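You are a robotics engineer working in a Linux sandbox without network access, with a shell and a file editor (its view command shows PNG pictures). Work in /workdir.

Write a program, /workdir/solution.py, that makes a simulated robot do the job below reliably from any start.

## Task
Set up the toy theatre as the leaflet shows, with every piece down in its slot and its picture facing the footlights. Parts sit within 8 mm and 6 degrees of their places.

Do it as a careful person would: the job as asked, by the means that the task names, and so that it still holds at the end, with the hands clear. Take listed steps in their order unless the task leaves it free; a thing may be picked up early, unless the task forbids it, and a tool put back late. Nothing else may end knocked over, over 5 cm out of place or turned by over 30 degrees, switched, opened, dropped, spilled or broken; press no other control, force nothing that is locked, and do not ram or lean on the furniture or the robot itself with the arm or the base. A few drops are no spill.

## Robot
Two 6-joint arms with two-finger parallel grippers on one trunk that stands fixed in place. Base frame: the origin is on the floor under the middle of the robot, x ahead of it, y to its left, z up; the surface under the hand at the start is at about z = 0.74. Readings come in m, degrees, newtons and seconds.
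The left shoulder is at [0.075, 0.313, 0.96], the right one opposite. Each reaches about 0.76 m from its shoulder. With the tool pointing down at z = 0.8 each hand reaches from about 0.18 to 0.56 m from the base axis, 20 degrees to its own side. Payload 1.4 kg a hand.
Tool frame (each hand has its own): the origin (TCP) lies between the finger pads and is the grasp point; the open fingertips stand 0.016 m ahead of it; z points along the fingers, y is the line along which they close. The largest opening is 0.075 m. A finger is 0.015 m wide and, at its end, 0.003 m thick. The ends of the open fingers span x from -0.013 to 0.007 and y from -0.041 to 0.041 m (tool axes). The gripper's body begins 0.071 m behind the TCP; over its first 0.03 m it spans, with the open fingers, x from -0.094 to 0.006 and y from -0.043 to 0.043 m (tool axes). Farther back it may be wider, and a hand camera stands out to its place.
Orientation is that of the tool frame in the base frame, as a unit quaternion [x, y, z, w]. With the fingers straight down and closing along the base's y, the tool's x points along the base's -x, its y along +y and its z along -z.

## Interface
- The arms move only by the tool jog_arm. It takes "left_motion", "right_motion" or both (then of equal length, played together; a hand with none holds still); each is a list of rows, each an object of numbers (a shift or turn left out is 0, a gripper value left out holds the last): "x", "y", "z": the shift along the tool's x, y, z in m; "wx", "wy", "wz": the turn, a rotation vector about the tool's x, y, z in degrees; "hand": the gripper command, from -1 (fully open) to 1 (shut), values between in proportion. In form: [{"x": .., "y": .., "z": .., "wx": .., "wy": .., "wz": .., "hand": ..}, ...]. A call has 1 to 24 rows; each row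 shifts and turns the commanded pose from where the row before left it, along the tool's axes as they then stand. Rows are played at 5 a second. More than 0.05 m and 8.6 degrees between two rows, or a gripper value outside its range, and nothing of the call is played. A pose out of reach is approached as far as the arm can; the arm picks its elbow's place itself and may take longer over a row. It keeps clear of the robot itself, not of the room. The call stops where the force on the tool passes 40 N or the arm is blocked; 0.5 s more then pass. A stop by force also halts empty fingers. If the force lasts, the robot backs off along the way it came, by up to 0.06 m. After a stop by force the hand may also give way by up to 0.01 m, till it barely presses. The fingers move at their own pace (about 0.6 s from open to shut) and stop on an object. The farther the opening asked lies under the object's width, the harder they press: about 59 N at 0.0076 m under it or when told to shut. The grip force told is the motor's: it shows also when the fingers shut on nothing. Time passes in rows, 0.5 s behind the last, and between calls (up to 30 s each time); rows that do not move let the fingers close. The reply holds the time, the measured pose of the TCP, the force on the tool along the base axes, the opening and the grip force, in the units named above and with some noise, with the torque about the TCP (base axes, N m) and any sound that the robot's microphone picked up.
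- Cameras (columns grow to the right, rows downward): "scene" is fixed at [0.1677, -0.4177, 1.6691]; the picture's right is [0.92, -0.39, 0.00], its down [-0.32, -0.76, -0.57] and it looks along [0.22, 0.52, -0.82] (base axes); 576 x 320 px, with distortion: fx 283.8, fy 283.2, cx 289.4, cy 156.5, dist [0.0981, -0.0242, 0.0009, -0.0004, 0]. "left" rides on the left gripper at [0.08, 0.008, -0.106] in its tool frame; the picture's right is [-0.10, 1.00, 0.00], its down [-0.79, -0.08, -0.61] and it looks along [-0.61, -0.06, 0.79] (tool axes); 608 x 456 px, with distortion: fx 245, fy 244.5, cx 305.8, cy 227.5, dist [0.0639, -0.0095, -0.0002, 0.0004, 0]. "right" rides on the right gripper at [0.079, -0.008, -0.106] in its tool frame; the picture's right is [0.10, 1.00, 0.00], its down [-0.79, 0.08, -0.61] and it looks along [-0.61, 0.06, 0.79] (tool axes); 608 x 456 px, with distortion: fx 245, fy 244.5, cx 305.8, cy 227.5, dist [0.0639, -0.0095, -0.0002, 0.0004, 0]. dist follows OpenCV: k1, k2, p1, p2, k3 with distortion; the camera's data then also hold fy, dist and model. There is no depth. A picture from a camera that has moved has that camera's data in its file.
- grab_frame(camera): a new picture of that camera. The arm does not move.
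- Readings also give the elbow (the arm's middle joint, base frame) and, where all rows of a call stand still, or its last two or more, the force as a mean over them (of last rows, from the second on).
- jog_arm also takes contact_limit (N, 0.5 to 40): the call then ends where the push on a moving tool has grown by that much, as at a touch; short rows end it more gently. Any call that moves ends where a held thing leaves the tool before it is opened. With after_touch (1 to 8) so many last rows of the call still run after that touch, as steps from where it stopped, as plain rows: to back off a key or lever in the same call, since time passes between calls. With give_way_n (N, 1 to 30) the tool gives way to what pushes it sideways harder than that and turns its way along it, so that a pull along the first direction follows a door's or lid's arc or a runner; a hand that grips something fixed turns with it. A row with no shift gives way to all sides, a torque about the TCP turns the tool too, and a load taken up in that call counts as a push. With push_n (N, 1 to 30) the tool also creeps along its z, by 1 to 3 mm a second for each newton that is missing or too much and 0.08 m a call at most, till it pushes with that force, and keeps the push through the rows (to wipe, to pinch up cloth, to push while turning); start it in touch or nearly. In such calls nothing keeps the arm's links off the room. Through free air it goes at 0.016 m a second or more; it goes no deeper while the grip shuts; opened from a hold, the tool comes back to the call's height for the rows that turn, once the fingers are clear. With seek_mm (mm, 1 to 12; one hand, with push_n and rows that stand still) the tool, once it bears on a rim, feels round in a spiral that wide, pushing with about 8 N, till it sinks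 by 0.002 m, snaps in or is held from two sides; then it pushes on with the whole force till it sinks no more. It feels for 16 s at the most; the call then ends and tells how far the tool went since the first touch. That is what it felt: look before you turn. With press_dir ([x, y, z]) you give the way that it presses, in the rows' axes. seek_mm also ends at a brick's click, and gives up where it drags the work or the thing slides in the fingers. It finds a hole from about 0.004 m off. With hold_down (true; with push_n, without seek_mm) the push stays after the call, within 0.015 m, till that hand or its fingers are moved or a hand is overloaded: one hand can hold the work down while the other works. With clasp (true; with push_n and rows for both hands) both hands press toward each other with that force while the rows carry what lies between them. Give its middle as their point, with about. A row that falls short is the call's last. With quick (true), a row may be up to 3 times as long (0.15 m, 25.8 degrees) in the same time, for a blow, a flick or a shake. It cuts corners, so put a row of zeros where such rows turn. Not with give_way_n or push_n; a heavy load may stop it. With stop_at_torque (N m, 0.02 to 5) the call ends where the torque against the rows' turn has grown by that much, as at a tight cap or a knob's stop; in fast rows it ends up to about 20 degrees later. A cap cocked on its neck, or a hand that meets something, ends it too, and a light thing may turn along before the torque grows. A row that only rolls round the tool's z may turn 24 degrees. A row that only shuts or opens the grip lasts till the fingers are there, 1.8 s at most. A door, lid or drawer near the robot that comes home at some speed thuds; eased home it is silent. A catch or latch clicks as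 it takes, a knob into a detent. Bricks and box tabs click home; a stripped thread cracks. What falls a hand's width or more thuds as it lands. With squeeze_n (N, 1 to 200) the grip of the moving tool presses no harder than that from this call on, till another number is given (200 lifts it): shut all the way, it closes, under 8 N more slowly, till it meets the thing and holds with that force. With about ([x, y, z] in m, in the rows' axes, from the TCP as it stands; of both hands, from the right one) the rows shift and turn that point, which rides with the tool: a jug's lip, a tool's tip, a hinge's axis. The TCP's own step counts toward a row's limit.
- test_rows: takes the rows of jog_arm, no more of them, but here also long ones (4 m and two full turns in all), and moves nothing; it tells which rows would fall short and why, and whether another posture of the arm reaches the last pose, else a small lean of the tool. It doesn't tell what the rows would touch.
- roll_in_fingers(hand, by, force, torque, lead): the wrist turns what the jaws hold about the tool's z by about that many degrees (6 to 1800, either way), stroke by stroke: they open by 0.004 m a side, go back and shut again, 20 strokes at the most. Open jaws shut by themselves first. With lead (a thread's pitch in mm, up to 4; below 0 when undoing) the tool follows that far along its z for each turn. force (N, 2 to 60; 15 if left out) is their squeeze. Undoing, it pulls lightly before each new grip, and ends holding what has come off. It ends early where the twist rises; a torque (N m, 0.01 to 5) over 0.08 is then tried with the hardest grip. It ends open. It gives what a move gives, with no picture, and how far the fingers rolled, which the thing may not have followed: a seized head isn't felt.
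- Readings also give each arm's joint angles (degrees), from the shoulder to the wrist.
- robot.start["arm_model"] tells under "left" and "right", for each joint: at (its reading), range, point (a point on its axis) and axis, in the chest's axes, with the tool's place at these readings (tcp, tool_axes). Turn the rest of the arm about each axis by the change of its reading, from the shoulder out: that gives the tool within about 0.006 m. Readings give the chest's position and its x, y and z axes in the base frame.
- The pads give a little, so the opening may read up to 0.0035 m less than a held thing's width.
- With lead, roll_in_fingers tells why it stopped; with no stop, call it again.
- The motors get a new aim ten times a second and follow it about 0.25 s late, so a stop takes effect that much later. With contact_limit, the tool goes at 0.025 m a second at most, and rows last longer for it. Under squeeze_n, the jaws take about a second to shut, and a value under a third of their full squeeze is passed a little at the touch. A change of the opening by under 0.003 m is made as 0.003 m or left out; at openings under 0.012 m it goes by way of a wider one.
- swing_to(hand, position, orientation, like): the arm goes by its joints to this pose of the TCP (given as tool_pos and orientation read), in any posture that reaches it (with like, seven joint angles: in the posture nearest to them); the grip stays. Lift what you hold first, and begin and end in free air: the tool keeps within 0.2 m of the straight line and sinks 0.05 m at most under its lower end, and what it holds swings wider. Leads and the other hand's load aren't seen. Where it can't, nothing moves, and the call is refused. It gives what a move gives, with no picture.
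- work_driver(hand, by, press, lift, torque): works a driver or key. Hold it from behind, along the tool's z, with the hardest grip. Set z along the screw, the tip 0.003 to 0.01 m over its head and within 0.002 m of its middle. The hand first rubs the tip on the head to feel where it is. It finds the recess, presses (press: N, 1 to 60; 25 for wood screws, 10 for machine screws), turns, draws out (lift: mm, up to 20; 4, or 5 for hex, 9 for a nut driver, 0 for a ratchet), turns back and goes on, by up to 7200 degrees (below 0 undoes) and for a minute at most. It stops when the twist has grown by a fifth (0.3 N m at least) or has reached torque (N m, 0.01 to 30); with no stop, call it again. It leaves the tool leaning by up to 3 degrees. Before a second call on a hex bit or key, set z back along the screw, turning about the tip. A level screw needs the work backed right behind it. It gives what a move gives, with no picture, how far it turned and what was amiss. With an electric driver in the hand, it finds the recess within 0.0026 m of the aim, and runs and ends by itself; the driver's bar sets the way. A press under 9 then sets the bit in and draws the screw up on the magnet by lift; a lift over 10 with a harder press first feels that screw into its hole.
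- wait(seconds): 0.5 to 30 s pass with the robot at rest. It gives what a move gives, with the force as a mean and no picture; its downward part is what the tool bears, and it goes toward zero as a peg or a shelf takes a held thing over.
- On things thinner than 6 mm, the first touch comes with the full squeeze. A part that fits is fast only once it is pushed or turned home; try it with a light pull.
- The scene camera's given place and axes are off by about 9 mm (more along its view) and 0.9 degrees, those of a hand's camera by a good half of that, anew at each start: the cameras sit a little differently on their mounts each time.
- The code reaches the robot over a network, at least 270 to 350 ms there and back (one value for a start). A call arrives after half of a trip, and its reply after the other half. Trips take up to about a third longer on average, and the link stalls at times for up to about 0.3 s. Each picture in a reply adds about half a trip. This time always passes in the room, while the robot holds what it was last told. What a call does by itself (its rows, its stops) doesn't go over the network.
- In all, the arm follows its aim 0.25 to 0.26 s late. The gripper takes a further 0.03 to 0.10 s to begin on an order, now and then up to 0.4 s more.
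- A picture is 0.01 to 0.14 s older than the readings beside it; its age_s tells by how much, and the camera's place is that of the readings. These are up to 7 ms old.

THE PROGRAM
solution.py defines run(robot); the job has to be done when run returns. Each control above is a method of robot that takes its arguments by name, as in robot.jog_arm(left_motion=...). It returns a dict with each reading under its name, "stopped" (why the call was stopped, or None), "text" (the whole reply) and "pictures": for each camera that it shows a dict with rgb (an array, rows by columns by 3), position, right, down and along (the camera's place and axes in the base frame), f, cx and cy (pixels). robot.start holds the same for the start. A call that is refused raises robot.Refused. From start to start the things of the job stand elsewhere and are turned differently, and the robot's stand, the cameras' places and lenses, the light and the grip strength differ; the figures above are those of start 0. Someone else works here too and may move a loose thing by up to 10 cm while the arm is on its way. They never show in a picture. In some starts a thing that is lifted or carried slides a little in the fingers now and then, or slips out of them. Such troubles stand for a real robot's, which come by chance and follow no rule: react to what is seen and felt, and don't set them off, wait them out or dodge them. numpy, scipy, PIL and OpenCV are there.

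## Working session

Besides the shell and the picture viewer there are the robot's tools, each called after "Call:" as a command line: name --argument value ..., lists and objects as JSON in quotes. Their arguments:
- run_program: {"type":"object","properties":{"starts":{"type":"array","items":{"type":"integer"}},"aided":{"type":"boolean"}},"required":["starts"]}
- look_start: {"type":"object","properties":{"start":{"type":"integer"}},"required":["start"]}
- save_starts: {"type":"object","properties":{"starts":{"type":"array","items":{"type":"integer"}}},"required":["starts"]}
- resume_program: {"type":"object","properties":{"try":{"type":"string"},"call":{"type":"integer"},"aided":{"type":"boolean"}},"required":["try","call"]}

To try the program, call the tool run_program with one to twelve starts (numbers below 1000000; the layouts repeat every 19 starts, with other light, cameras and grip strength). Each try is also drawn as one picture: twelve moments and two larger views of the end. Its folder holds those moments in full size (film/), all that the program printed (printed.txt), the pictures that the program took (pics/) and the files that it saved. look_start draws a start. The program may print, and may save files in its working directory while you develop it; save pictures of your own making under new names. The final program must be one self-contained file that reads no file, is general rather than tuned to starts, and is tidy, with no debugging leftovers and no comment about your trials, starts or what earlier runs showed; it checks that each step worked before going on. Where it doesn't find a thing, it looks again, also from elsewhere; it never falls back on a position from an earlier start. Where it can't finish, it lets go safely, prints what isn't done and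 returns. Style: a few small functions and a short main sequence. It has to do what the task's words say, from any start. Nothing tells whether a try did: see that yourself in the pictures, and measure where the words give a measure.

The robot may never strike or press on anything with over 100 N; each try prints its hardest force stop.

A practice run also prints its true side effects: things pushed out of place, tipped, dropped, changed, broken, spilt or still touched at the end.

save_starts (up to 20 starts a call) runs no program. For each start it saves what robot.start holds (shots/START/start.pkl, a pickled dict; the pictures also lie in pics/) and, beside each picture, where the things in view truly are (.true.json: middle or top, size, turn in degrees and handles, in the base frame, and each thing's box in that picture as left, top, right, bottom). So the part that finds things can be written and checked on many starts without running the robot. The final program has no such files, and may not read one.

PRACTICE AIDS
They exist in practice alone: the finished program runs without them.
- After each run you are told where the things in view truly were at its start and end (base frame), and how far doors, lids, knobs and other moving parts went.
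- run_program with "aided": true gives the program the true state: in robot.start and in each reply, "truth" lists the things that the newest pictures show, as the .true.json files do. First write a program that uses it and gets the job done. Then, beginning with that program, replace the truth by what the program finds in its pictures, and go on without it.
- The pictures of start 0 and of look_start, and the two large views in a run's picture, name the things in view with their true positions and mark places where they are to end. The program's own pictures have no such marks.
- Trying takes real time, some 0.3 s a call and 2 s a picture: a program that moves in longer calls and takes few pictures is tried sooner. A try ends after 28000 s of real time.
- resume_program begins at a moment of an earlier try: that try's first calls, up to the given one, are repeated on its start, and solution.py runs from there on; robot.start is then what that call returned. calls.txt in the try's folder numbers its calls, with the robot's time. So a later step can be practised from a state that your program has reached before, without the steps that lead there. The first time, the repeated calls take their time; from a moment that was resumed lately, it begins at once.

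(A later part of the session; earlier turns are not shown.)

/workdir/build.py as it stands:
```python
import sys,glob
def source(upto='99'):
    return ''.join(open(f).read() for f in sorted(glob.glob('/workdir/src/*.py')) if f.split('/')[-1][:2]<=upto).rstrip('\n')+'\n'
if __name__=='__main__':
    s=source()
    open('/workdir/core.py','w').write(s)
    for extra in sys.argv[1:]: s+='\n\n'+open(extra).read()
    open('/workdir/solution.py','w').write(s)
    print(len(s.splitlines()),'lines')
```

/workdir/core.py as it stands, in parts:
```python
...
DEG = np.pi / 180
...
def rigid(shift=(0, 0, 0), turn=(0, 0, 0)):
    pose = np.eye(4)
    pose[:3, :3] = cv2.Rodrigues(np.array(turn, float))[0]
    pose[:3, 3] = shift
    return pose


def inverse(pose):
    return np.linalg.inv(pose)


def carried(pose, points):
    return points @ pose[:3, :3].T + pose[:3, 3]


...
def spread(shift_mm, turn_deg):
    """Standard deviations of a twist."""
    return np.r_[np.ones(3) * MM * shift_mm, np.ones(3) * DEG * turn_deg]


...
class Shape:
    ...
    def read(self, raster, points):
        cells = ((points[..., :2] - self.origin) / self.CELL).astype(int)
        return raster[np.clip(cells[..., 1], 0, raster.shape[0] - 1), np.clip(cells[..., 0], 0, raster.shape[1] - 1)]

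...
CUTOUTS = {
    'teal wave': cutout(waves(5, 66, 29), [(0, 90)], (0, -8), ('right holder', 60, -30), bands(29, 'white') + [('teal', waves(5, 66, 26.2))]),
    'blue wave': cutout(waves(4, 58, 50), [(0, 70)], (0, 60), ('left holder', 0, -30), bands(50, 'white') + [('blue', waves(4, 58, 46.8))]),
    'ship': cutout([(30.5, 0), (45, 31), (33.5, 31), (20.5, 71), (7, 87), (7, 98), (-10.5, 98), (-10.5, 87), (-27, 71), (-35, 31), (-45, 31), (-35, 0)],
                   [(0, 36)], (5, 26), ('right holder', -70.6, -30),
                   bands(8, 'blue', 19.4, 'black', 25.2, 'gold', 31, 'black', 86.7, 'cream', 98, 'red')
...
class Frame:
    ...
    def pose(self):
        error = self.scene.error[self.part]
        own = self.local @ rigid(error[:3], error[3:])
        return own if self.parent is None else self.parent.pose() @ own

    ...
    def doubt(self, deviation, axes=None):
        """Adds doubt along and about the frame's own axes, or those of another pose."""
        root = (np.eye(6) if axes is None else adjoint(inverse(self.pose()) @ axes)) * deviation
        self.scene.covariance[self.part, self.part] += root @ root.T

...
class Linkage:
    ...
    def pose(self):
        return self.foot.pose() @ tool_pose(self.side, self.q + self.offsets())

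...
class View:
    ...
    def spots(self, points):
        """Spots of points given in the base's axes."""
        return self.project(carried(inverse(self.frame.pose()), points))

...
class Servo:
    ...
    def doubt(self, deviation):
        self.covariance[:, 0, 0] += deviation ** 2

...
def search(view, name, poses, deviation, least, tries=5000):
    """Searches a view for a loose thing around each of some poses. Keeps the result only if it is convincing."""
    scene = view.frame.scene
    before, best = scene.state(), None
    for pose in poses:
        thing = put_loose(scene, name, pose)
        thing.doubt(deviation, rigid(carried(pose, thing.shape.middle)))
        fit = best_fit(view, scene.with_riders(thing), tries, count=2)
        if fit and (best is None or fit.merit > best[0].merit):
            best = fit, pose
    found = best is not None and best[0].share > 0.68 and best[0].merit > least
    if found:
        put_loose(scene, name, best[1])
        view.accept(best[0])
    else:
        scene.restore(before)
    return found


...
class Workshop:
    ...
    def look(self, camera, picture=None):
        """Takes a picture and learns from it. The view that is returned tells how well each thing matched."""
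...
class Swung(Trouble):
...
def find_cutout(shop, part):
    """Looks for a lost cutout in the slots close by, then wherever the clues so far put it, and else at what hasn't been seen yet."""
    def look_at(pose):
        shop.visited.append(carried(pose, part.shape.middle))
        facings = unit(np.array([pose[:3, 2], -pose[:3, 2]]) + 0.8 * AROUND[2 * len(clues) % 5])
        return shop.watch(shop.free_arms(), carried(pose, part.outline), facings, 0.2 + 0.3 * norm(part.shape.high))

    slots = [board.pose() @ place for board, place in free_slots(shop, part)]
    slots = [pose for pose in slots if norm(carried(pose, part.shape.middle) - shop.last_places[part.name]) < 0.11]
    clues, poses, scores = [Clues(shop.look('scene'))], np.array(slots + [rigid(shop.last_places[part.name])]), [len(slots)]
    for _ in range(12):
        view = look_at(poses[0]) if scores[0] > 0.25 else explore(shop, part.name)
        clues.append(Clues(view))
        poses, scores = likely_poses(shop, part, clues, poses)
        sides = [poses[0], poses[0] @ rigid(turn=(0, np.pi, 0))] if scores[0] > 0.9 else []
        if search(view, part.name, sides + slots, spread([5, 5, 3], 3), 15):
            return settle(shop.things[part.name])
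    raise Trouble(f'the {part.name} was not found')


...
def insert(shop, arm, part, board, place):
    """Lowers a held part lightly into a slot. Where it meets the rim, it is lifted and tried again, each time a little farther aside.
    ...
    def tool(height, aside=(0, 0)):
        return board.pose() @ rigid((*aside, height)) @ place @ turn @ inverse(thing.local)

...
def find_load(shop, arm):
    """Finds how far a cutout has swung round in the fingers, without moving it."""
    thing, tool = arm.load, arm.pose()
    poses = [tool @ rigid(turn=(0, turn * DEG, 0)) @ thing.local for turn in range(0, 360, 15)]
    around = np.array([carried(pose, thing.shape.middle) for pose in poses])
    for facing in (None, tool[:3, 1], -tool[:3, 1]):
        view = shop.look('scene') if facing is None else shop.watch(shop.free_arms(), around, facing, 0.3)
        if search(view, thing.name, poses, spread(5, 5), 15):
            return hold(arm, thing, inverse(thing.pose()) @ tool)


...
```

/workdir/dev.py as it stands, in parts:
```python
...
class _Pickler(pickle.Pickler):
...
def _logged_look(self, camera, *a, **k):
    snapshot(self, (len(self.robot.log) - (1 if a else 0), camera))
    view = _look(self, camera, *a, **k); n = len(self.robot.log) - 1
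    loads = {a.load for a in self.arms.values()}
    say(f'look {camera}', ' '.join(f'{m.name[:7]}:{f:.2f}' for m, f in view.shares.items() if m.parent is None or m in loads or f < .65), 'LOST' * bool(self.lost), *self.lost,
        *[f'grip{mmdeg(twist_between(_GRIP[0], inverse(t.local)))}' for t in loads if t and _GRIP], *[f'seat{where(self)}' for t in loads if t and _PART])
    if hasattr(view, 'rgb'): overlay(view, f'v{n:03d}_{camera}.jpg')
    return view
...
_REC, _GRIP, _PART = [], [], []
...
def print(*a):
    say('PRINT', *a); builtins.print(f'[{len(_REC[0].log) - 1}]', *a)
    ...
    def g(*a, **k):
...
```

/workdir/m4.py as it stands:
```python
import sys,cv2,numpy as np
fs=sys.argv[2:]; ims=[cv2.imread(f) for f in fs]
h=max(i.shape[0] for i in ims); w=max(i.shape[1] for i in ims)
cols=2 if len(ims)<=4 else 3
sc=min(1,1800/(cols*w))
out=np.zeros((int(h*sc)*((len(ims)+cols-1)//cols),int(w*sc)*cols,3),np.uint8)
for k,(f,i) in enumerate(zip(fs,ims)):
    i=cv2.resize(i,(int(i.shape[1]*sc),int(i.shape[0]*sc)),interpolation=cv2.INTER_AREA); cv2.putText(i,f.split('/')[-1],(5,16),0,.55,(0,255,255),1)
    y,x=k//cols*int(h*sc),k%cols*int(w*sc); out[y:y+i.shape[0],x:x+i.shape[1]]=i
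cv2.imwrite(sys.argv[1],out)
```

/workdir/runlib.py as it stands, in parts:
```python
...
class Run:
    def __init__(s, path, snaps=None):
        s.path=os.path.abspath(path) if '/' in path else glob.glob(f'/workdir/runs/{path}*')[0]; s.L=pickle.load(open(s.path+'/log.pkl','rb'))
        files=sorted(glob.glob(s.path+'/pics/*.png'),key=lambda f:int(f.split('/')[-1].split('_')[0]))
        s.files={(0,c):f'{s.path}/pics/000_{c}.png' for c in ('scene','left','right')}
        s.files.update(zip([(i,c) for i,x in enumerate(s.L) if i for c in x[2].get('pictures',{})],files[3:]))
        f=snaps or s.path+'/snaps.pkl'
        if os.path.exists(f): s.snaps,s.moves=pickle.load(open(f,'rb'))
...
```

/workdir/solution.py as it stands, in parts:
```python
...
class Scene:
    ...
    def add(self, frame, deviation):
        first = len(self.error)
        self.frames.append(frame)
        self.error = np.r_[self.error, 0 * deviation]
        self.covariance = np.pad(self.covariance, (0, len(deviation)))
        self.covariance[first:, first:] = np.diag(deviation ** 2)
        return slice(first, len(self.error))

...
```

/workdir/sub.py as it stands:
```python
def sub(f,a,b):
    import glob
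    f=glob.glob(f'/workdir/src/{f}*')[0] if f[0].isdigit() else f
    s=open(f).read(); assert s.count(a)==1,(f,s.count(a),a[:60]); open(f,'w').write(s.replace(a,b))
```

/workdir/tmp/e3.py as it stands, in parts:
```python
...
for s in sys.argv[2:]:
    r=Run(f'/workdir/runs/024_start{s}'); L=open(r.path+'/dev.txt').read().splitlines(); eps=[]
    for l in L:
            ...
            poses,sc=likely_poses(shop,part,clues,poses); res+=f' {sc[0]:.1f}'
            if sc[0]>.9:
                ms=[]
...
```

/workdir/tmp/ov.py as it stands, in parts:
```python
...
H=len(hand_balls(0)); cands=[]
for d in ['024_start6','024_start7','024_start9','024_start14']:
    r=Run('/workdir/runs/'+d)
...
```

```bash
cd /workdir && d=runs/025_start13; python3 m4.py tmp/m.jpg $d/v037_left.jpg $d/v041_left.jpg $d/v044_left.jpg $d/v053_left.jpg $d/v056_left.jpg $d/v062_left.jpg; awk -F'[][ ]' '$2>=64 && $2<=160' $d/dev.txt | grep "blue wa:\|HOLD\|INSERT\|HAND\|LAY\|CHECK" | sed 's/look \(left\|right\).*blue wa/blue wa/' | cut -c1-120 | head -50
```

```text
[65 187s] blue wa:0.25  grip[-22.8   0.1 -10.9  -0.   -4.9  -0. ] seat[-11.9  46.7   3.6   1.2   0.5  -2.6]
[66 187s] blue wa:0.27  grip[-22.8   0.1 -10.9  -0.   -4.9  -0. ] seat[-11.9  46.7   3.6   1.1   0.5  -2.6]
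[66 187s] INSERT  right blue wave left holder [  0. -30.   0.]
[71 210s] blue wa:0.50  grip[-22.8   0.1 -10.9  -0.   -5.   -0. ] seat[-12.1  59.5   7.4   0.3  -0.6  -2.7]
[74 213s] blue wa:0.47  grip[-22.8   0.1 -10.9  -0.   -5.   -0. ] seat[-13.5  61.5   7.5   0.3  -0.5  -2.9]
[75 213s] blue wa:0.46  grip[-22.8   0.1 -10.9  -0.   -5.   -0. ] seat[-13.5  61.6   7.5   0.2  -0.5  -2.9]
[75 213s] INSERT  right blue wave stage [ 0. 60.  0.]
[80 243s] blue wa:0.05  grip[-22.7   0.1 -11.   -0.   -5.   -0. ] seat[ -8.7  53.9 -13.7   1.9  -0.1  -2.2]
[84 251s] blue wa:0.81  grip[ 20.6   0.  -47.6  -0.2 -26.1   0.2] seat[-42.8  52.4 -14.6   2.3  -0.4  18.9]
[87 264s] blue wa:0.85  grip[ 21.   -0.  -47.3  -0.1 -25.7   0.2] seat[-43.4  52.9 -14.    2.1  -0.3  18.6]
[87 264s] HOLD right blue wave [-8. 63.  1.]
[87 264s] INSERT  right blue wave stage [ 0. 60.  0.]
[92 277s] blue wa:0.06  grip[ 0.  0.  0. -0. -0. -0.] seat[-11.1  52.6 -14.3   3.2  -0.2  -2. ]
[96 284s] blue wa:0.05  grip[ 0.  0.  0. -0. -0. -0.] seat[-12.   53.3 -14.9   3.1  -0.1  -2. ]
[99 297s] blue wa:0.14  grip[ 0.  0.  0. -0. -0. -0.] seat[-12.   53.3 -14.8   3.1  -0.2  -2. ]
[99 297s] INSERT  right blue wave stage [ 0. 60.  0.]
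[104 311s] blue wa:0.05  grip[ 0.  0.  0. -0. -0. -0.] seat[ -2.3  47.1 -10.5   3.1  -0.   -0.5]
[108 318s] blue wa:0.06  grip[ 0.  0.  0. -0. -0. -0.] seat[ -3.   48.3 -11.1   3.1   0.   -0.5]
[111 331s] blue wa:0.51  grip[ 0.  0.  0. -0. -0. -0.] seat[ -3.   48.3 -11.1   3.1   0.   -0.5]
[111 331s] HOLD right blue wave [-9. 62.  5.]
[111 331s] INSERT  right blue wave stage [ 0. 60.  0.]
[115 342s] blue wa:0.03  grip[ 0.  0.  0.  0.  0. -0.] seat[-4.  50.6 -8.5  2.   0.9 -1.2]
[119 350s] blue wa:0.15  grip[ 0.  0.  0.  0.  0. -0.] seat[-4.9 51.1 -8.2  1.8  0.9 -1.2]
[122 362s] blue wa:0.33  grip[ 0.  0.  0.  0.  0. -0.] seat[-4.9 51.1 -8.2  1.9  0.9 -1.2]
[122 362s] INSERT  right blue wave stage [ 0. 60.  0.]
[127 375s] blue wa:0.03  grip[ 0.  0.  0.  0.  0. -0.] seat[-9.6 52.1 -8.4  4.1  3.5 -1.5]
[131 381s] blue wa:0.07  grip[ 0.  0.  0.  0.  0. -0.] seat[-10.3  52.4  -8.3   4.1   3.6  -1.6]
[134 394s] blue wa:0.37  grip[ 0.  0.  0.  0.  0. -0.] seat[-10.3  52.4  -8.3   4.1   3.6  -1.6]
[134 394s] INSERT  right blue wave stage [ 0. 60.  0.]
[139 411s] blue wa:0.02  grip[ 0.  0.  0.  0.  0. -0.] seat[-3.7 51.3 -8.3  2.1  0.8 -2.1]
[143 417s] blue wa:0.05  grip[ 0.  0.  0.  0.  0. -0.] seat[-4.5 51.9 -9.   2.1  0.8 -2.1]
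[146 430s] blue wa:0.25  grip[ 0.  0.  0.  0.  0. -0.] seat[-4.5 51.9 -9.   2.1  0.8 -2.1]
[154 465s] HOLD left castle [  3. 114.   0.]
[155 468s] INSERT  left castle left holder [-60.  30.   0.]
```

View /workdir/tmp/m.jpg

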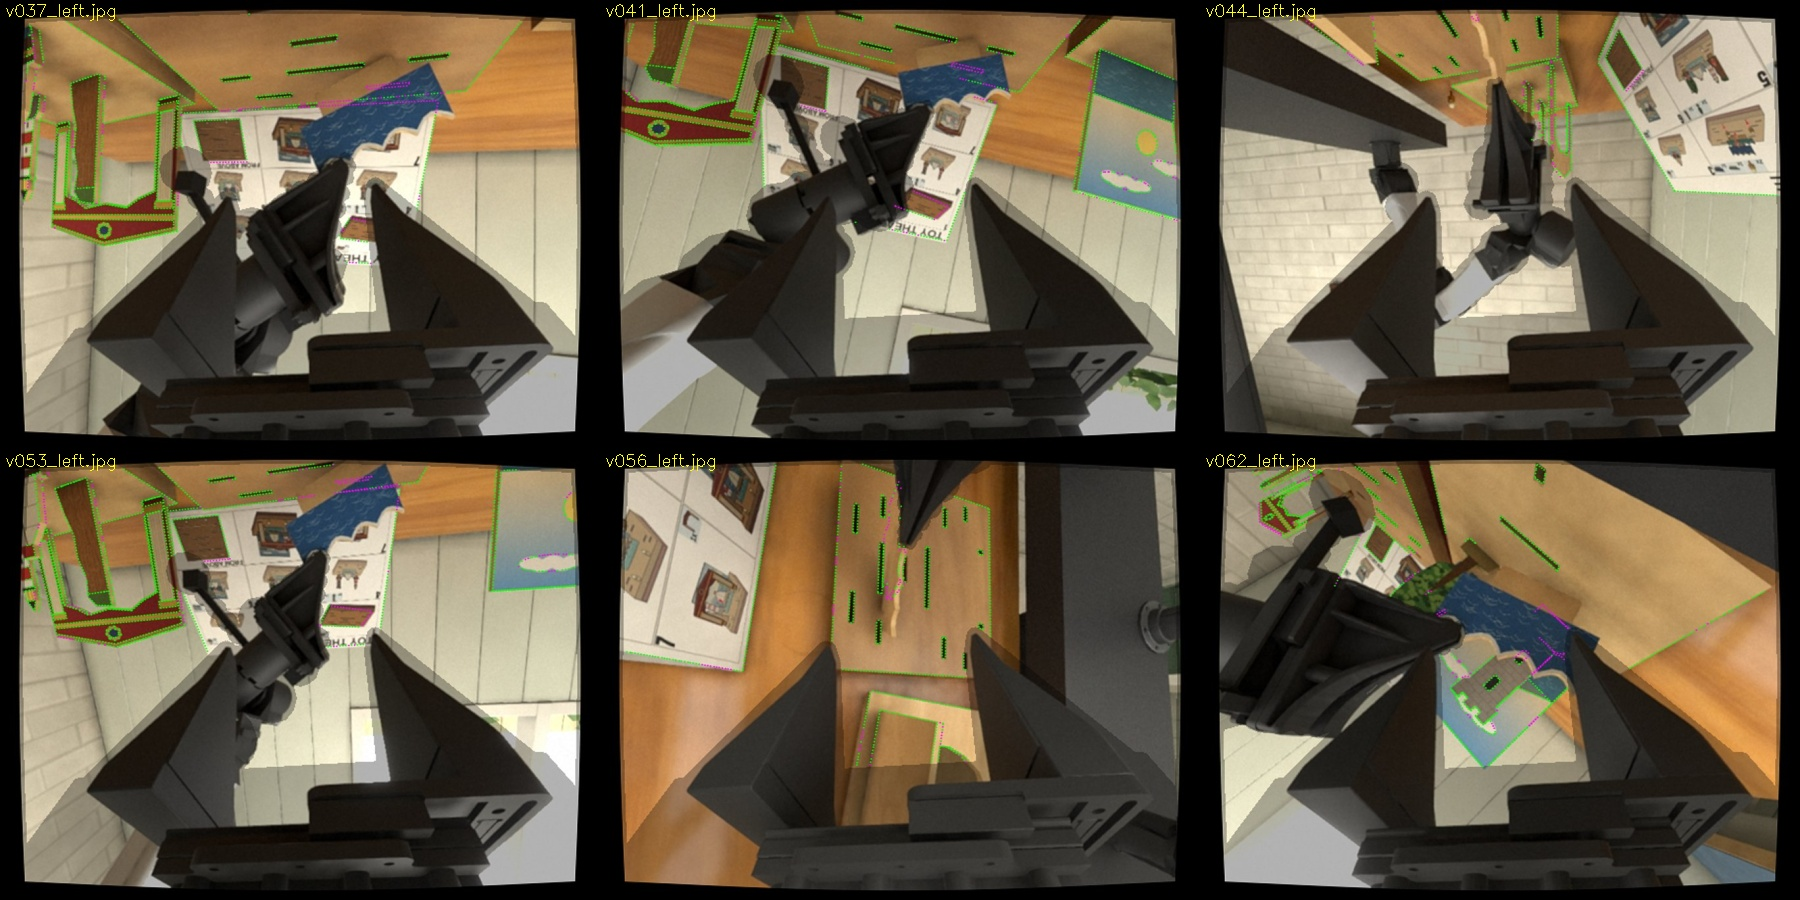

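```bash
cd /workdir && python3 - <<'EOF'
from sub import sub
sub('70','''        thing.doubt(deviation, rigid(carried(pose, thing.shape.middle)))''',
'''        thing.doubt(deviation, pose @ rigid(thing.shape.middle) if name in CUTOUTS else rigid(carried(pose, thing.shape.middle)))''')
sub('70','''    """Searches a view for a loose thing around each of some poses. Keeps the result only if it is convincing."""''',
'''    """Searches a view for a loose thing around each of some poses. Keeps the result only if it is convincing.

    The deviation is in the base's axes, but for a cutout in its own.
    """''')
sub('90',"spread(5, 5), 15)","spread([14, 14, 2], [1, 1, 7]), 15)")
sub('90',"Finds how far a cutout has swung round","Finds how far a cutout has slid and swung round")
sub('dev.py',"for t in loads if t and _PART])","for t in loads if t and _PART and _PART[0].name in self.things])")
EOF
python3 build.py dev.py; cat > tmp/e4.py <<'EOF'
import sys,re,time; sys.path.insert(0,'/workdir')
import core; from core import *
from runlib import Run
np.set_printoptions(linewidth=200, suppress=True, precision=2)
out=[]
for d,views in (('025_start13',[39,41,44,53,56,65,84,96,99,108,111,119,122]),('024_start9',None)):
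    r=Run('/workdir/runs/'+d)
    for i in views or [i for i,c in r.snaps if 37<=i<=58]:
        shop,cam,pic=r.shop(i,vars(core)); arm=next((a for a in shop.arms.values() if a.load),None)
        if arm is None or cam==arm.side: continue
        v=shop.look(cam,pic); thing,tool=arm.load,arm.pose(); t=time.process_time()
        poses=[tool@rigid(turn=(0,k*DEG,0))@thing.local for k in range(0,360,15)]
        ok=search(v,thing.name,poses,spread([14,14,2],[1,1,7]),15); g=inverse(thing.pose())@tool
        print(d,i,cam,ok,round(v.shares.get(thing,0),2),np.round(g[:3,3]*1000),g[:3,2],f'{time.process_time()-t:.0f}s',flush=True)
        im=np.uint8(np.clip(v.rgb,0,255))[...,::-1].copy(); S=thing.shape
        if ok and cam!='scene':
            cv2.polylines(im,[np.int32(v.spots(carried(thing.pose(),np.c_[S.outline,0*S.outline[:,0]])))],True,(0,255,0),1); cv2.putText(im,f'{i}',(5,20),0,.7,(0,255,255),2); out.append(im[:300])
while len(out)%3: out.append(0*out[0])
cv2.imwrite('/workdir/tmp/m.jpg',np.vstack([np.hstack(out[k:k+3]) for k in range(0,min(len(out),12),3)]))
EOF
python3 tmp/e4.py
```

```text
2494 lines
025_start13 39 scene False 0 [-2. 38. -0.] [-0.77 -0.64  0.  ] 1s
025_start13 41 left True 0.9 [49. 53.  1.] [-0.97 -0.23  0.  ] 7s
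025_start13 44 left False 0.15 [-2. 38.  0.] [-0.77 -0.64 -0.  ] 4s
025_start13 53 left True 0.8 [48. 53.  1.] [-0.97 -0.24 -0.  ] 7s
025_start13 56 left True 0.8 [47. 49.  0.] [-0.98 -0.21 -0.  ] 5s
025_start13 65 left False 0.48 [-8. 63.  0.] [-0.82 -0.57  0.  ] 8s
025_start13 84 left True 0.87 [47. 53.  0.] [-0.97 -0.23  0.01] 7s
025_start13 96 left False 0.06 [-8. 63.  1.] [-0.65 -0.76 -0.02] 7s
025_start13 99 left False 0.15 [-8. 63.  1.] [-0.65 -0.76 -0.02] 4s
025_start13 108 left False 0.06 [-8. 63.  1.] [-0.65 -0.76 -0.02] 8s
025_start13 111 left False 0.49 [-8. 63.  1.] [-0.65 -0.76 -0.02] 5s
025_start13 119 left False 0.04 [-9. 62.  5.] [-0.64 -0.76 -0.11] 7s
025_start13 122 left False 0.35 [-9. 62.  5.] [-0.64 -0.76 -0.11] 5s
024_start9 37 left False 0.17 [11. 56.  0.] [-0.76 -0.65  0.  ] 9s
024_start9 39 scene False 0 [11. 56.  0.] [-0.76 -0.65  0.  ] 0s
024_start9 41 left False 0.19 [11. 56. -0.] [-0.76 -0.65  0.  ] 8s
024_start9 42 left False 0.2 [11. 56.  0.] [-0.76 -0.65 -0.  ] 8s
024_start9 46 left False 0.11 [11. 56.  0.] [-0.76 -0.65 -0.  ] 8s
024_start9 48 scene False 0 [11. 56. -0.] [-0.76 -0.65  0.  ] 0s
024_start9 50 left False 0.21 [11. 56.  0.] [-0.76 -0.65 -0.  ] 7s
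024_start9 53 left False 0.63 [11. 56.  0.] [-0.76 -0.65  0.  ] 3s
024_start9 58 left False 0.07 [11. 56.  0.] [-0.76 -0.65  0.  ] 8s
```

View /workdir/tmp/m.jpg

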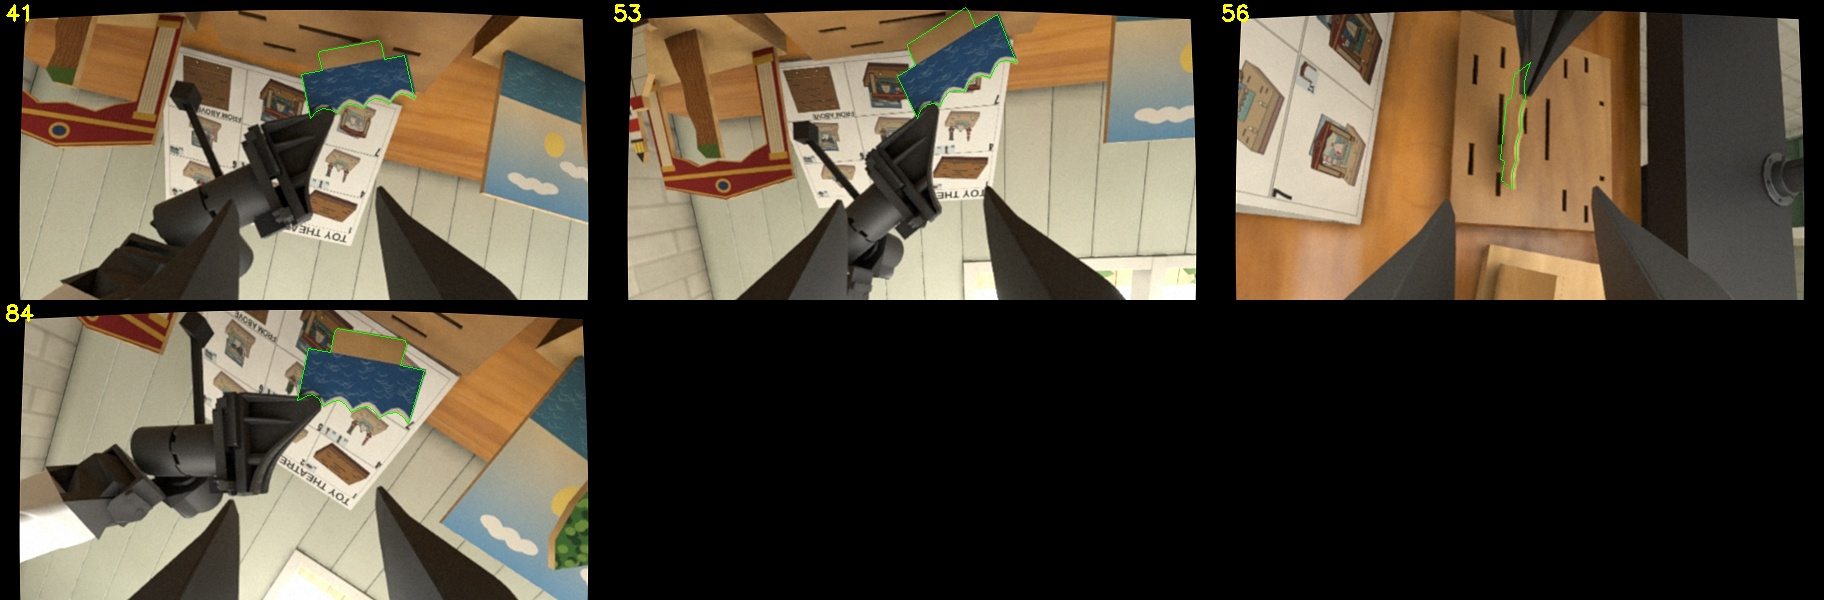

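```bash
cd /workdir && d=runs/025_start10; awk -F'[][ ]' '$2>=142 && $2<=175' $d/dev.txt | grep "likely\|DROP\|EXPL" | sed 's/likely_poses.*->//' | cut -c1-120; echo;  awk -F'[][ ]' '$2>=86 && $2<=125' runs/025_start11/dev.txt | grep "likely\|DROP\|EXPL\|first_g" | sed 's/likely_poses.*->//' | cut -c1-120; F=$(ls $d/v14[6-9]* $d/v15* | head -6); python3 m4.py tmp/m.jpg $F
```

```text
[142 393s] DROP arch [477.64 -92.2  955.09]
[146 397s] EXPLORE  arch
[148 403s]    ([470.  -8. 803.] n[-0.65 -0.64 -0.41] 0.16) cpu 3.6
[148 403s] EXPLORE  arch
[150 412s]    ([443. -50. 791.] n[-0.41 -0.83 -0.38] 0.22) cpu 4.0
[150 412s] EXPLORE  arch
[152 423s]    ([443. -52. 791.] n[-0.4  -0.84 -0.37] 0.24) cpu 4.4
[152 423s] EXPLORE  arch
[154 433s]    ([443. -52. 791.] n[-0.4  -0.84 -0.37] 0.25) cpu 4.6
[154 433s] EXPLORE  arch
[156 443s]    ([443. -54. 791.] n[-0.4  -0.85 -0.34] 0.26) cpu 4.8
[159 456s]    ([476. -90. 956.] n[-0.5  -0.69 -0.52] 0.27) cpu 5.0
[161 466s]    ([438. -68. 967.] n[-0.4  -0.73 -0.56] 0.27) cpu 5.1
[163 476s]    ([443. -54. 792.] n[-0.42 -0.85 -0.32] 0.37) cpu 5.4
[165 487s]    ([634.   3. 785.] n[-0.76  0.51  0.4 ] 0.28) cpu 5.7
[167 500s]    ([ 663. -120.  780.] n[-0.21 -0.92 -0.33] 0.23) cpu 6.1
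[167 500s] EXPLORE  arch
[169 512s]    ([447. -49. 786.] n[-0.43 -0.84 -0.33] 0.30) cpu 6.3
[171 524s]    ([ 667. -137.  776.] n[-0.29 -0.9  -0.31] 0.38) cpu 6.4
[172 524s] EXPLORE  arch
[174 536s]    ([ 664. -194.  798.] n[ 0.15  0.97 -0.17] -0.01) cpu 3.6
[174 536s] EXPLORE  arch

[86 231s] DROP blue wave [436.89  87.43 864.53]
[92 239s]    ([442.  90. 809.] n[-0.05  0.57  0.82] 0.20) cpu 2.1
[92 239s] EXPLORE  blue wave
[95 250s]    ([441.  84. 813.] n[-0.   -1.    0.06] 0.28) cpu 2.5
[97 256s]    ([440.  85. 812.] n[ 0.  -1.   0.1] 0.68) cpu 2.8
[99 264s]    ([440.  87. 808.] n[ 0.03 -1.    0.07] 0.64) cpu 2.9
[101 271s]    ([440.  88. 808.] n[ 0.01 -1.    0.06] 0.63) cpu 3.1
[102 271s]    ([440.  88. 808.] n[ 0.01 -1.    0.06] 0.53) cpu 3.5
[103 271s]    ([440.  88. 808.] n[ 0.01 -1.    0.06] 0.57) cpu 3.4
[105 290s]    ([440.  88. 808.] n[ 0.   -1.    0.05] 0.56) cpu 3.7
[107 298s]    ([440.  88. 808.] n[ 0.   -1.    0.05] 0.35) cpu 3.8
[109 306s]    ([440.  88. 808.] n[ 0.   -1.    0.05] 0.35) cpu 4.0
[110 306s]    ([440.  88. 809.] n[ 0.    1.   -0.04] 0.34) cpu 4.2
[111 306s]    ([440.  88. 810.] n[-0.01  1.   -0.01] 0.34) cpu 4.7
[113 306s]    ([ 535. -121.  787.] n[ 0.16  0.91 -0.39] 0.02) cpu 2.0
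[113 306s]   first_grip  blue wave -> (2.66 right 456) cpu 0.1
[113 306s]   first_grip  blue wave -> (2.66 right 456) cpu 0.1
```

View /workdir/tmp/m.jpg

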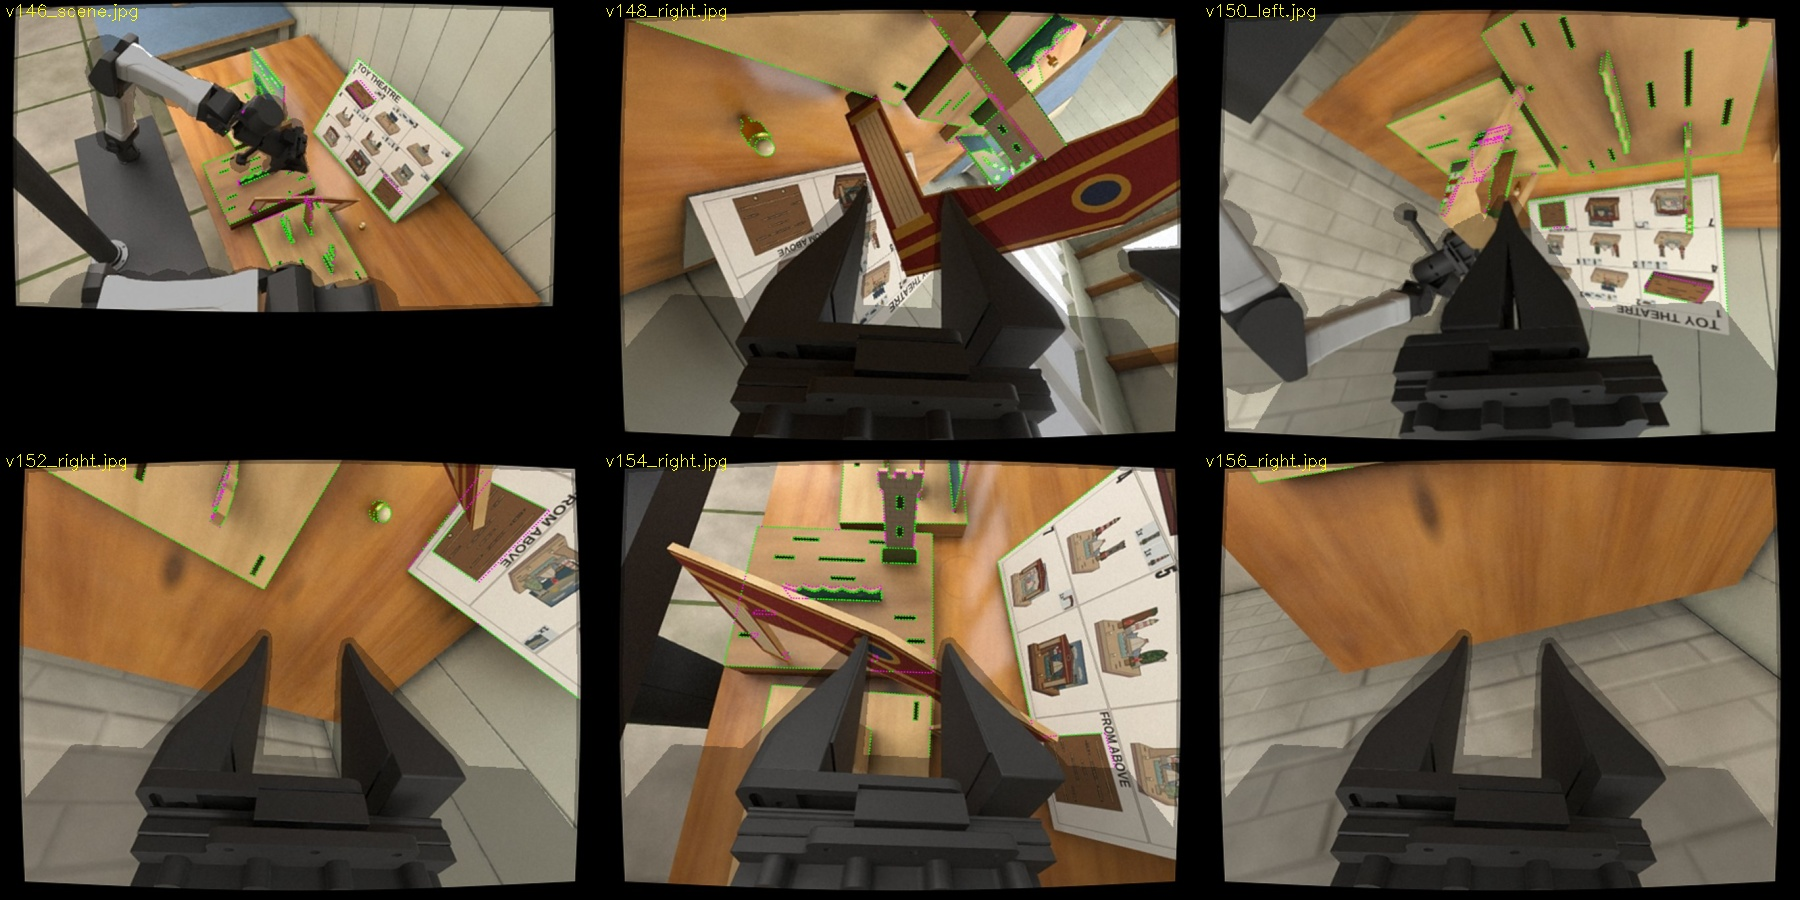

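```bash
cd /workdir && python3 - <<'EOF'
from sub import sub
sub('70',"best[0].share > 0.68 and","best[0].share > (0.78 if name in CUTOUTS else 0.68) and")
sub('85',"if scores[0] > 0.9 else []","if scores[0] > 0.55 else []")
s=open('tmp/e3.py').read().replace("/workdir/runs/024_start{s}","/workdir/runs/{s}").replace("sc[0]>.9","sc[0]>.55"); open('tmp/e3.py','w').write(s)
EOF
python3 build.py dev.py; rm tmp/e3_*.txt; (OMP_NUM_THREADS=1 timeout 560 python3 tmp/e3.py core 025_start11 025_start10 025_start9 025_start8 025_start7 > tmp/e3_a.txt 2>&1 & OMP_NUM_THREADS=1 timeout 560 python3 tmp/e3.py core 024_start8 024_start7 024_start14 024_start9 024_start6 > tmp/e3_b.txt 2>&1; wait); cat tmp/e3_*.txt | cut -c1-260
```

```text
2494 lines
025_start11 ship 33 - 1.1(n-1 0.80/37, n+1 0.20/-42) FOUND [ 247. -133.  744.] n[ 0.   -0.03 -1.  ]
025_start11 blue wave 90 - 0.2 0.3 0.7(n+0 0.84/86, n-0 0.74/37) FOUND [440.  87. 824.] n[-0.01 -1.   -0.02]
025_start11 blue wave 112 - 0.0
025_start11 cliff 151 - 0.7(n-1 0.92/23, n+1 0.50/7) FOUND [ 385. -237.  775.] n[ 0.01  0.02 -1.  ]
025_start10 castle 34 - 0.3 0.8(n+1 0.83/96, n-1 0.80/59) FOUND [413. 204. 791.] n[ 0.04 -0.01  1.  ]
025_start10 teal wave 91 - 0.6(n+1 0.43/7, n-1 0.90/29) FOUND [ 368. -217.  774.] n[-0.01  0.   -1.  ]
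025_start10 arch 146 - 0.1 0.2 0.2 0.2 0.3 0.3 0.2 0.3
025_start10 arch 172 - -0.0 -0.0 -0.0 -0.0 0.2 0.2 0.2 0.1
025_start9 lighthouse 33 - 0.3 0.7(n-0 0.97/112, n+0 0.95/66) FOUND [ 422. -439.  783.] n[-0.96  0.29 -0.01]
025_start9 tree 94 - 0.8(n+1 0.56/20, n-1 0.78/30) FOUND [416.  39. 790.] n[-0.02  0.1  -1.  ]
025_start9 tree 103 - 0.9(n+1 0.62/44, n-1 0.92/72) FOUND [415.  42. 792.] n[-0.01  0.01 -1.  ]
025_start9 sky 158 - 0.2 0.2 0.2 0.8(n+1 0.39/11, n-1 0.98/66) FOUND [541. 311. 771.] n[-0.21 -0.04 -0.98]
025_start8 cliff 32 - 0.4 0.9(n-1 0.83/53, n+1 0.40/7) FOUND [491.  -3. 784.] n[ 0.03  0.18 -0.98]
025_start8 sky 53 - 0.7(n-1 0.97/58, n+1 0.98/145) FOUND [622. 402. 748.] n[-0.05  0.    1.  ]
025_start8 arch 76 - 0.3 0.5 0.5 0.8(n-1 0.76/101, n+1 0.93/517) FOUND [471.  64. 794.] n[-0.11 -0.06  0.99]
025_start7 blue wave 32 - 0.7(n-1 0.97/40, n+1 0.53/22) FOUND [534.  -5. 790.] n[-0.01 -0.02 -1.  ]
025_start7 blue wave 135 - 0.1
025_start7 castle 154 - 0.3 0.8(n+1 0.61/34, n-1 0.91/46) FOUND [654.  98. 772.] n[-0.48 -0.01 -0.88]
025_start7 tree 181 - 0.0 0.3 0.8(n+1 0.62/50, n-1 0.94/74) FOUND [403. 101. 786.] n[ 0.02 -0.16 -0.99]
024_start8 cliff 33 - 0.4 0.9(n+1 0.95/40, n-1 0.70/21) FOUND [ 478. -209.  774.] n[-0.01  0.    1.  ]
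024_start8 sky 60 - 0.2 0.4 0.4 0.5 0.6(n+1 0.34/-3, n-1 0.88/70) FOUND [503. 385. 813.] n[-0.54  0.29 -0.79]
024_start8 sky 78 - 0.4 0.1 0.2 0.4 0.8(n-1 0.82/73, n+1 0.38/10) FOUND [520. 376. 793.] n[-0.25  0.46 -0.85]
024_start8 sky 95 - 0.2 0.4 0.4 0.7(n-1 0.94/75, n+1 0.37/6) FOUND [520. 376. 792.] n[-0.25  0.46 -0.85]
024_start8 sky 110 - 0.5 0.7(n-1 0.94/81, n+1 0.37/6) FOUND [520. 376. 793.] n[-0.25  0.46 -0.85]
024_start8 sky 121 - 0.3 0.7(n-1 0.98/76, n+1 0.49/35) FOUND [520. 376. 793.] n[-0.25  0.46 -0.85]
024_start8 arch 167 - 0.4 0.4 0.6(n-1 0.83/90, n+1 0.23/-85) FOUND [ 543. -245.  776.] n[-0.19  0.02 -0.98]
024_start7 blue wave 32 - 0.7(n+1 0.53/21, n-1 0.92/37) FOUND [503. -35. 790.] n[-0.02 -0.03 -1.  ]
024_start7 castle 168 - 0.5 1.1(n-1 0.90/71, n+1 0.94/112) FOUND [504. 317. 774.] n[0.04 0.01 1.  ]
024_start7 castle 183 - 0.7(n-1 0.95/69, n+1 0.96/101) FOUND [507. 343. 775.] n[0.   0.01 1.  ]
024_start7 tree 252 - 0.1 0.5 0.6(n-0 0.87/66, n+0 0.87/100) FOUND [511.  74. 816.] n[-1.    0.08  0.04]
024_start7 tree 275 - 0.0 0.0 0.0 0.0 0.0 0.1 0.1 0.1
024_start14 cliff 49 - 0.8(n-1 0.93/49, n+1 0.54/19) FOUND [466. -19. 792.] n[-0.02  0.01 -1.  ]
024_start14 sky 107 - 0.5 1.0(n-1 0.96/112, n+1 0.44/32) FOUND [454.   4. 791.] n[-0. -0. -1.]
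024_start14 sky 121 - 0.6(n-1 0.98/71, n+1 0.40/13) FOUND [450.   0. 791.] n[ 0.  0. -1.]
024_start14 arch 180 - 0.1 0.1 0.1 0.3 0.4 0.5 0.5 0.8(n-1 0.82/102, n+1 0.23/-92) FOUND [ 428. -173.  827.] n[-0.19 -0.59 -0.78]
024_start9 lighthouse 69 - 0.2 0.2 0.6(n-1 0.98/20, n+1 0.43/6) FOUND [600. 121. 743.] n[-0.05 -0.02 -1.  ]
024_start9 tree 96 - 1.2(n+1 0.63/55, n-1 0.93/80) FOUND [365.  40. 793.] n[-0.01 -0.   -1.  ]
024_start9 sky 148 - 0.4 0.5 0.5 0.5 0.7(n-1 0.97/80, n+1 0.90/169) FOUND [503. 265. 787.] n[0.   0.09 1.  ]
024_start6 teal wave 34 - 0.9(n+1 0.59/34, n-1 0.94/49) FOUND [ 438. -401.  774.] n[-0.08  0.02 -1.  ]
024_start6 ship 102 - 0.7(n-0 0.91/166, n+0 0.66/30) FOUND [ 454. -391.  810.] n[-0.99 -0.17  0.  ]
024_start6 lighthouse 121 - 0.2 0.5 0.6(n-1 0.72/22, n+1 0.55/29) 0.7(n+1 0.21/-24, n-1 0.46/10) 0.7(n-1 0.33/-1, n+1 0.32/-4) 0.8(n+1 0.33/-2, n-1 0.65/15) 0.8(n-1 0.31/-1, n+1 0.21/-16) 1.0(n-1 0.52/19, n+1 0.52/30)
024_start6 lighthouse 146 - 0.1 0.1 0.1 -0.0 0.0 0.0 0.0 0.1
```

```bash
cd /workdir && cat build.py && python3 build.py && python3 - <<'EOF'
import ast,re,collections
s=open('solution.py').read(); t=ast.parse(s)
words=collections.Counter(re.findall(r'[A-Za-z_]\w*',s))
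names=set()
for n in ast.walk(t):
    if isinstance(n,(ast.FunctionDef,ast.ClassDef)): names.add(n.name)
    if isinstance(n,ast.Name) and isinstance(n.ctx,ast.Store): names.add(n.id)
    if isinstance(n,ast.Attribute) and isinstance(n.ctx,ast.Store): names.add(n.attr)
    if isinstance(n,ast.alias): names.add(n.asname or n.name)
print('once:',[n for n in names if words[n]==1])
for f in ast.walk(t):
    if isinstance(f,ast.FunctionDef):
        used={n.id for n in ast.walk(f) if isinstance(n,ast.Name) and isinstance(n.ctx,ast.Load)}
        st={n.id for n in ast.walk(f) if isinstance(n,ast.Name) and isinstance(n.ctx,ast.Store)}|{a.arg for a in f.args.args}
        u=st-used-{'_','self'}
        if u: print('unused in',f.name,u)
        if f.end_lineno-f.lineno>28: print('long',f.name,f.end_lineno-f.lineno)
L=s.splitlines(); print(len(L),[ (k,sum(len(l)>k for l in L)) for k in (120,130,140,150)])
for i,l in enumerate(L):
    if len(l)>148: print(i+1,len(l),l[:90])
print(re.findall(r'\n\n\n\n.*',s), re.findall(r'[^\n]\n\n(?:def|class|# --).*',s))
EOF
```

```text
import sys,glob
def source(upto='99'):
    return ''.join(open(f).read() for f in sorted(glob.glob('/workdir/src/*.py')) if f.split('/')[-1][:2]<=upto).rstrip('\n')+'\n'
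if __name__=='__main__':
    s=source()
    open('/workdir/core.py','w').write(s)
    for extra in sys.argv[1:]: s+='\n\n'+open(extra).read()
    open('/workdir/solution.py','w').write(s)
    print(len(s.splitlines()),'lines')
2390 lines
once: ['run', '__len__']
long hunt 29
long viewpoint 29
long insert 49
unused in edges {'eye'}
2390 [(120, 142), (130, 76), (140, 20), (150, 4)]
266 152     'ship': cutout([(30.5, 0), (45, 31), (33.5, 31), (20.5, 71), (7, 87), (7, 98), (-10.5,
270 154     'castle': cutout(mirrored([(27.5, 0), (26, 25), (19.5, 30), (19.5, 109), (23.5, 113), 
275 150                          bands(29.5, 'slate', 46, 'white', 62, 'red', 78, 'white', 94, 're
286 159                    bands(194, 'gold') + [('red', mirrored([(0, 134.3), (46, 140.5), (70, 1
289 150                                                                ('gold', box(x - 16.5, x + 
1604 151         self.grips, self.faults, self.widths = map(np.array, zip(*(lamp_grips() if self.is
1833 150         steps = RNG.standard_normal((len(poses), 10, 6)) * spread(8, 10) * size * RNG.unif
[] ['s\n\ndef rigid(shift=(0, 0, 0), turn=(0, 0, 0)):', '.\n\nclass Frame:', 'e\n\ndef placed(poses, points):', 'b\n\ndef share_out_sockets(shop, lamps):']
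```

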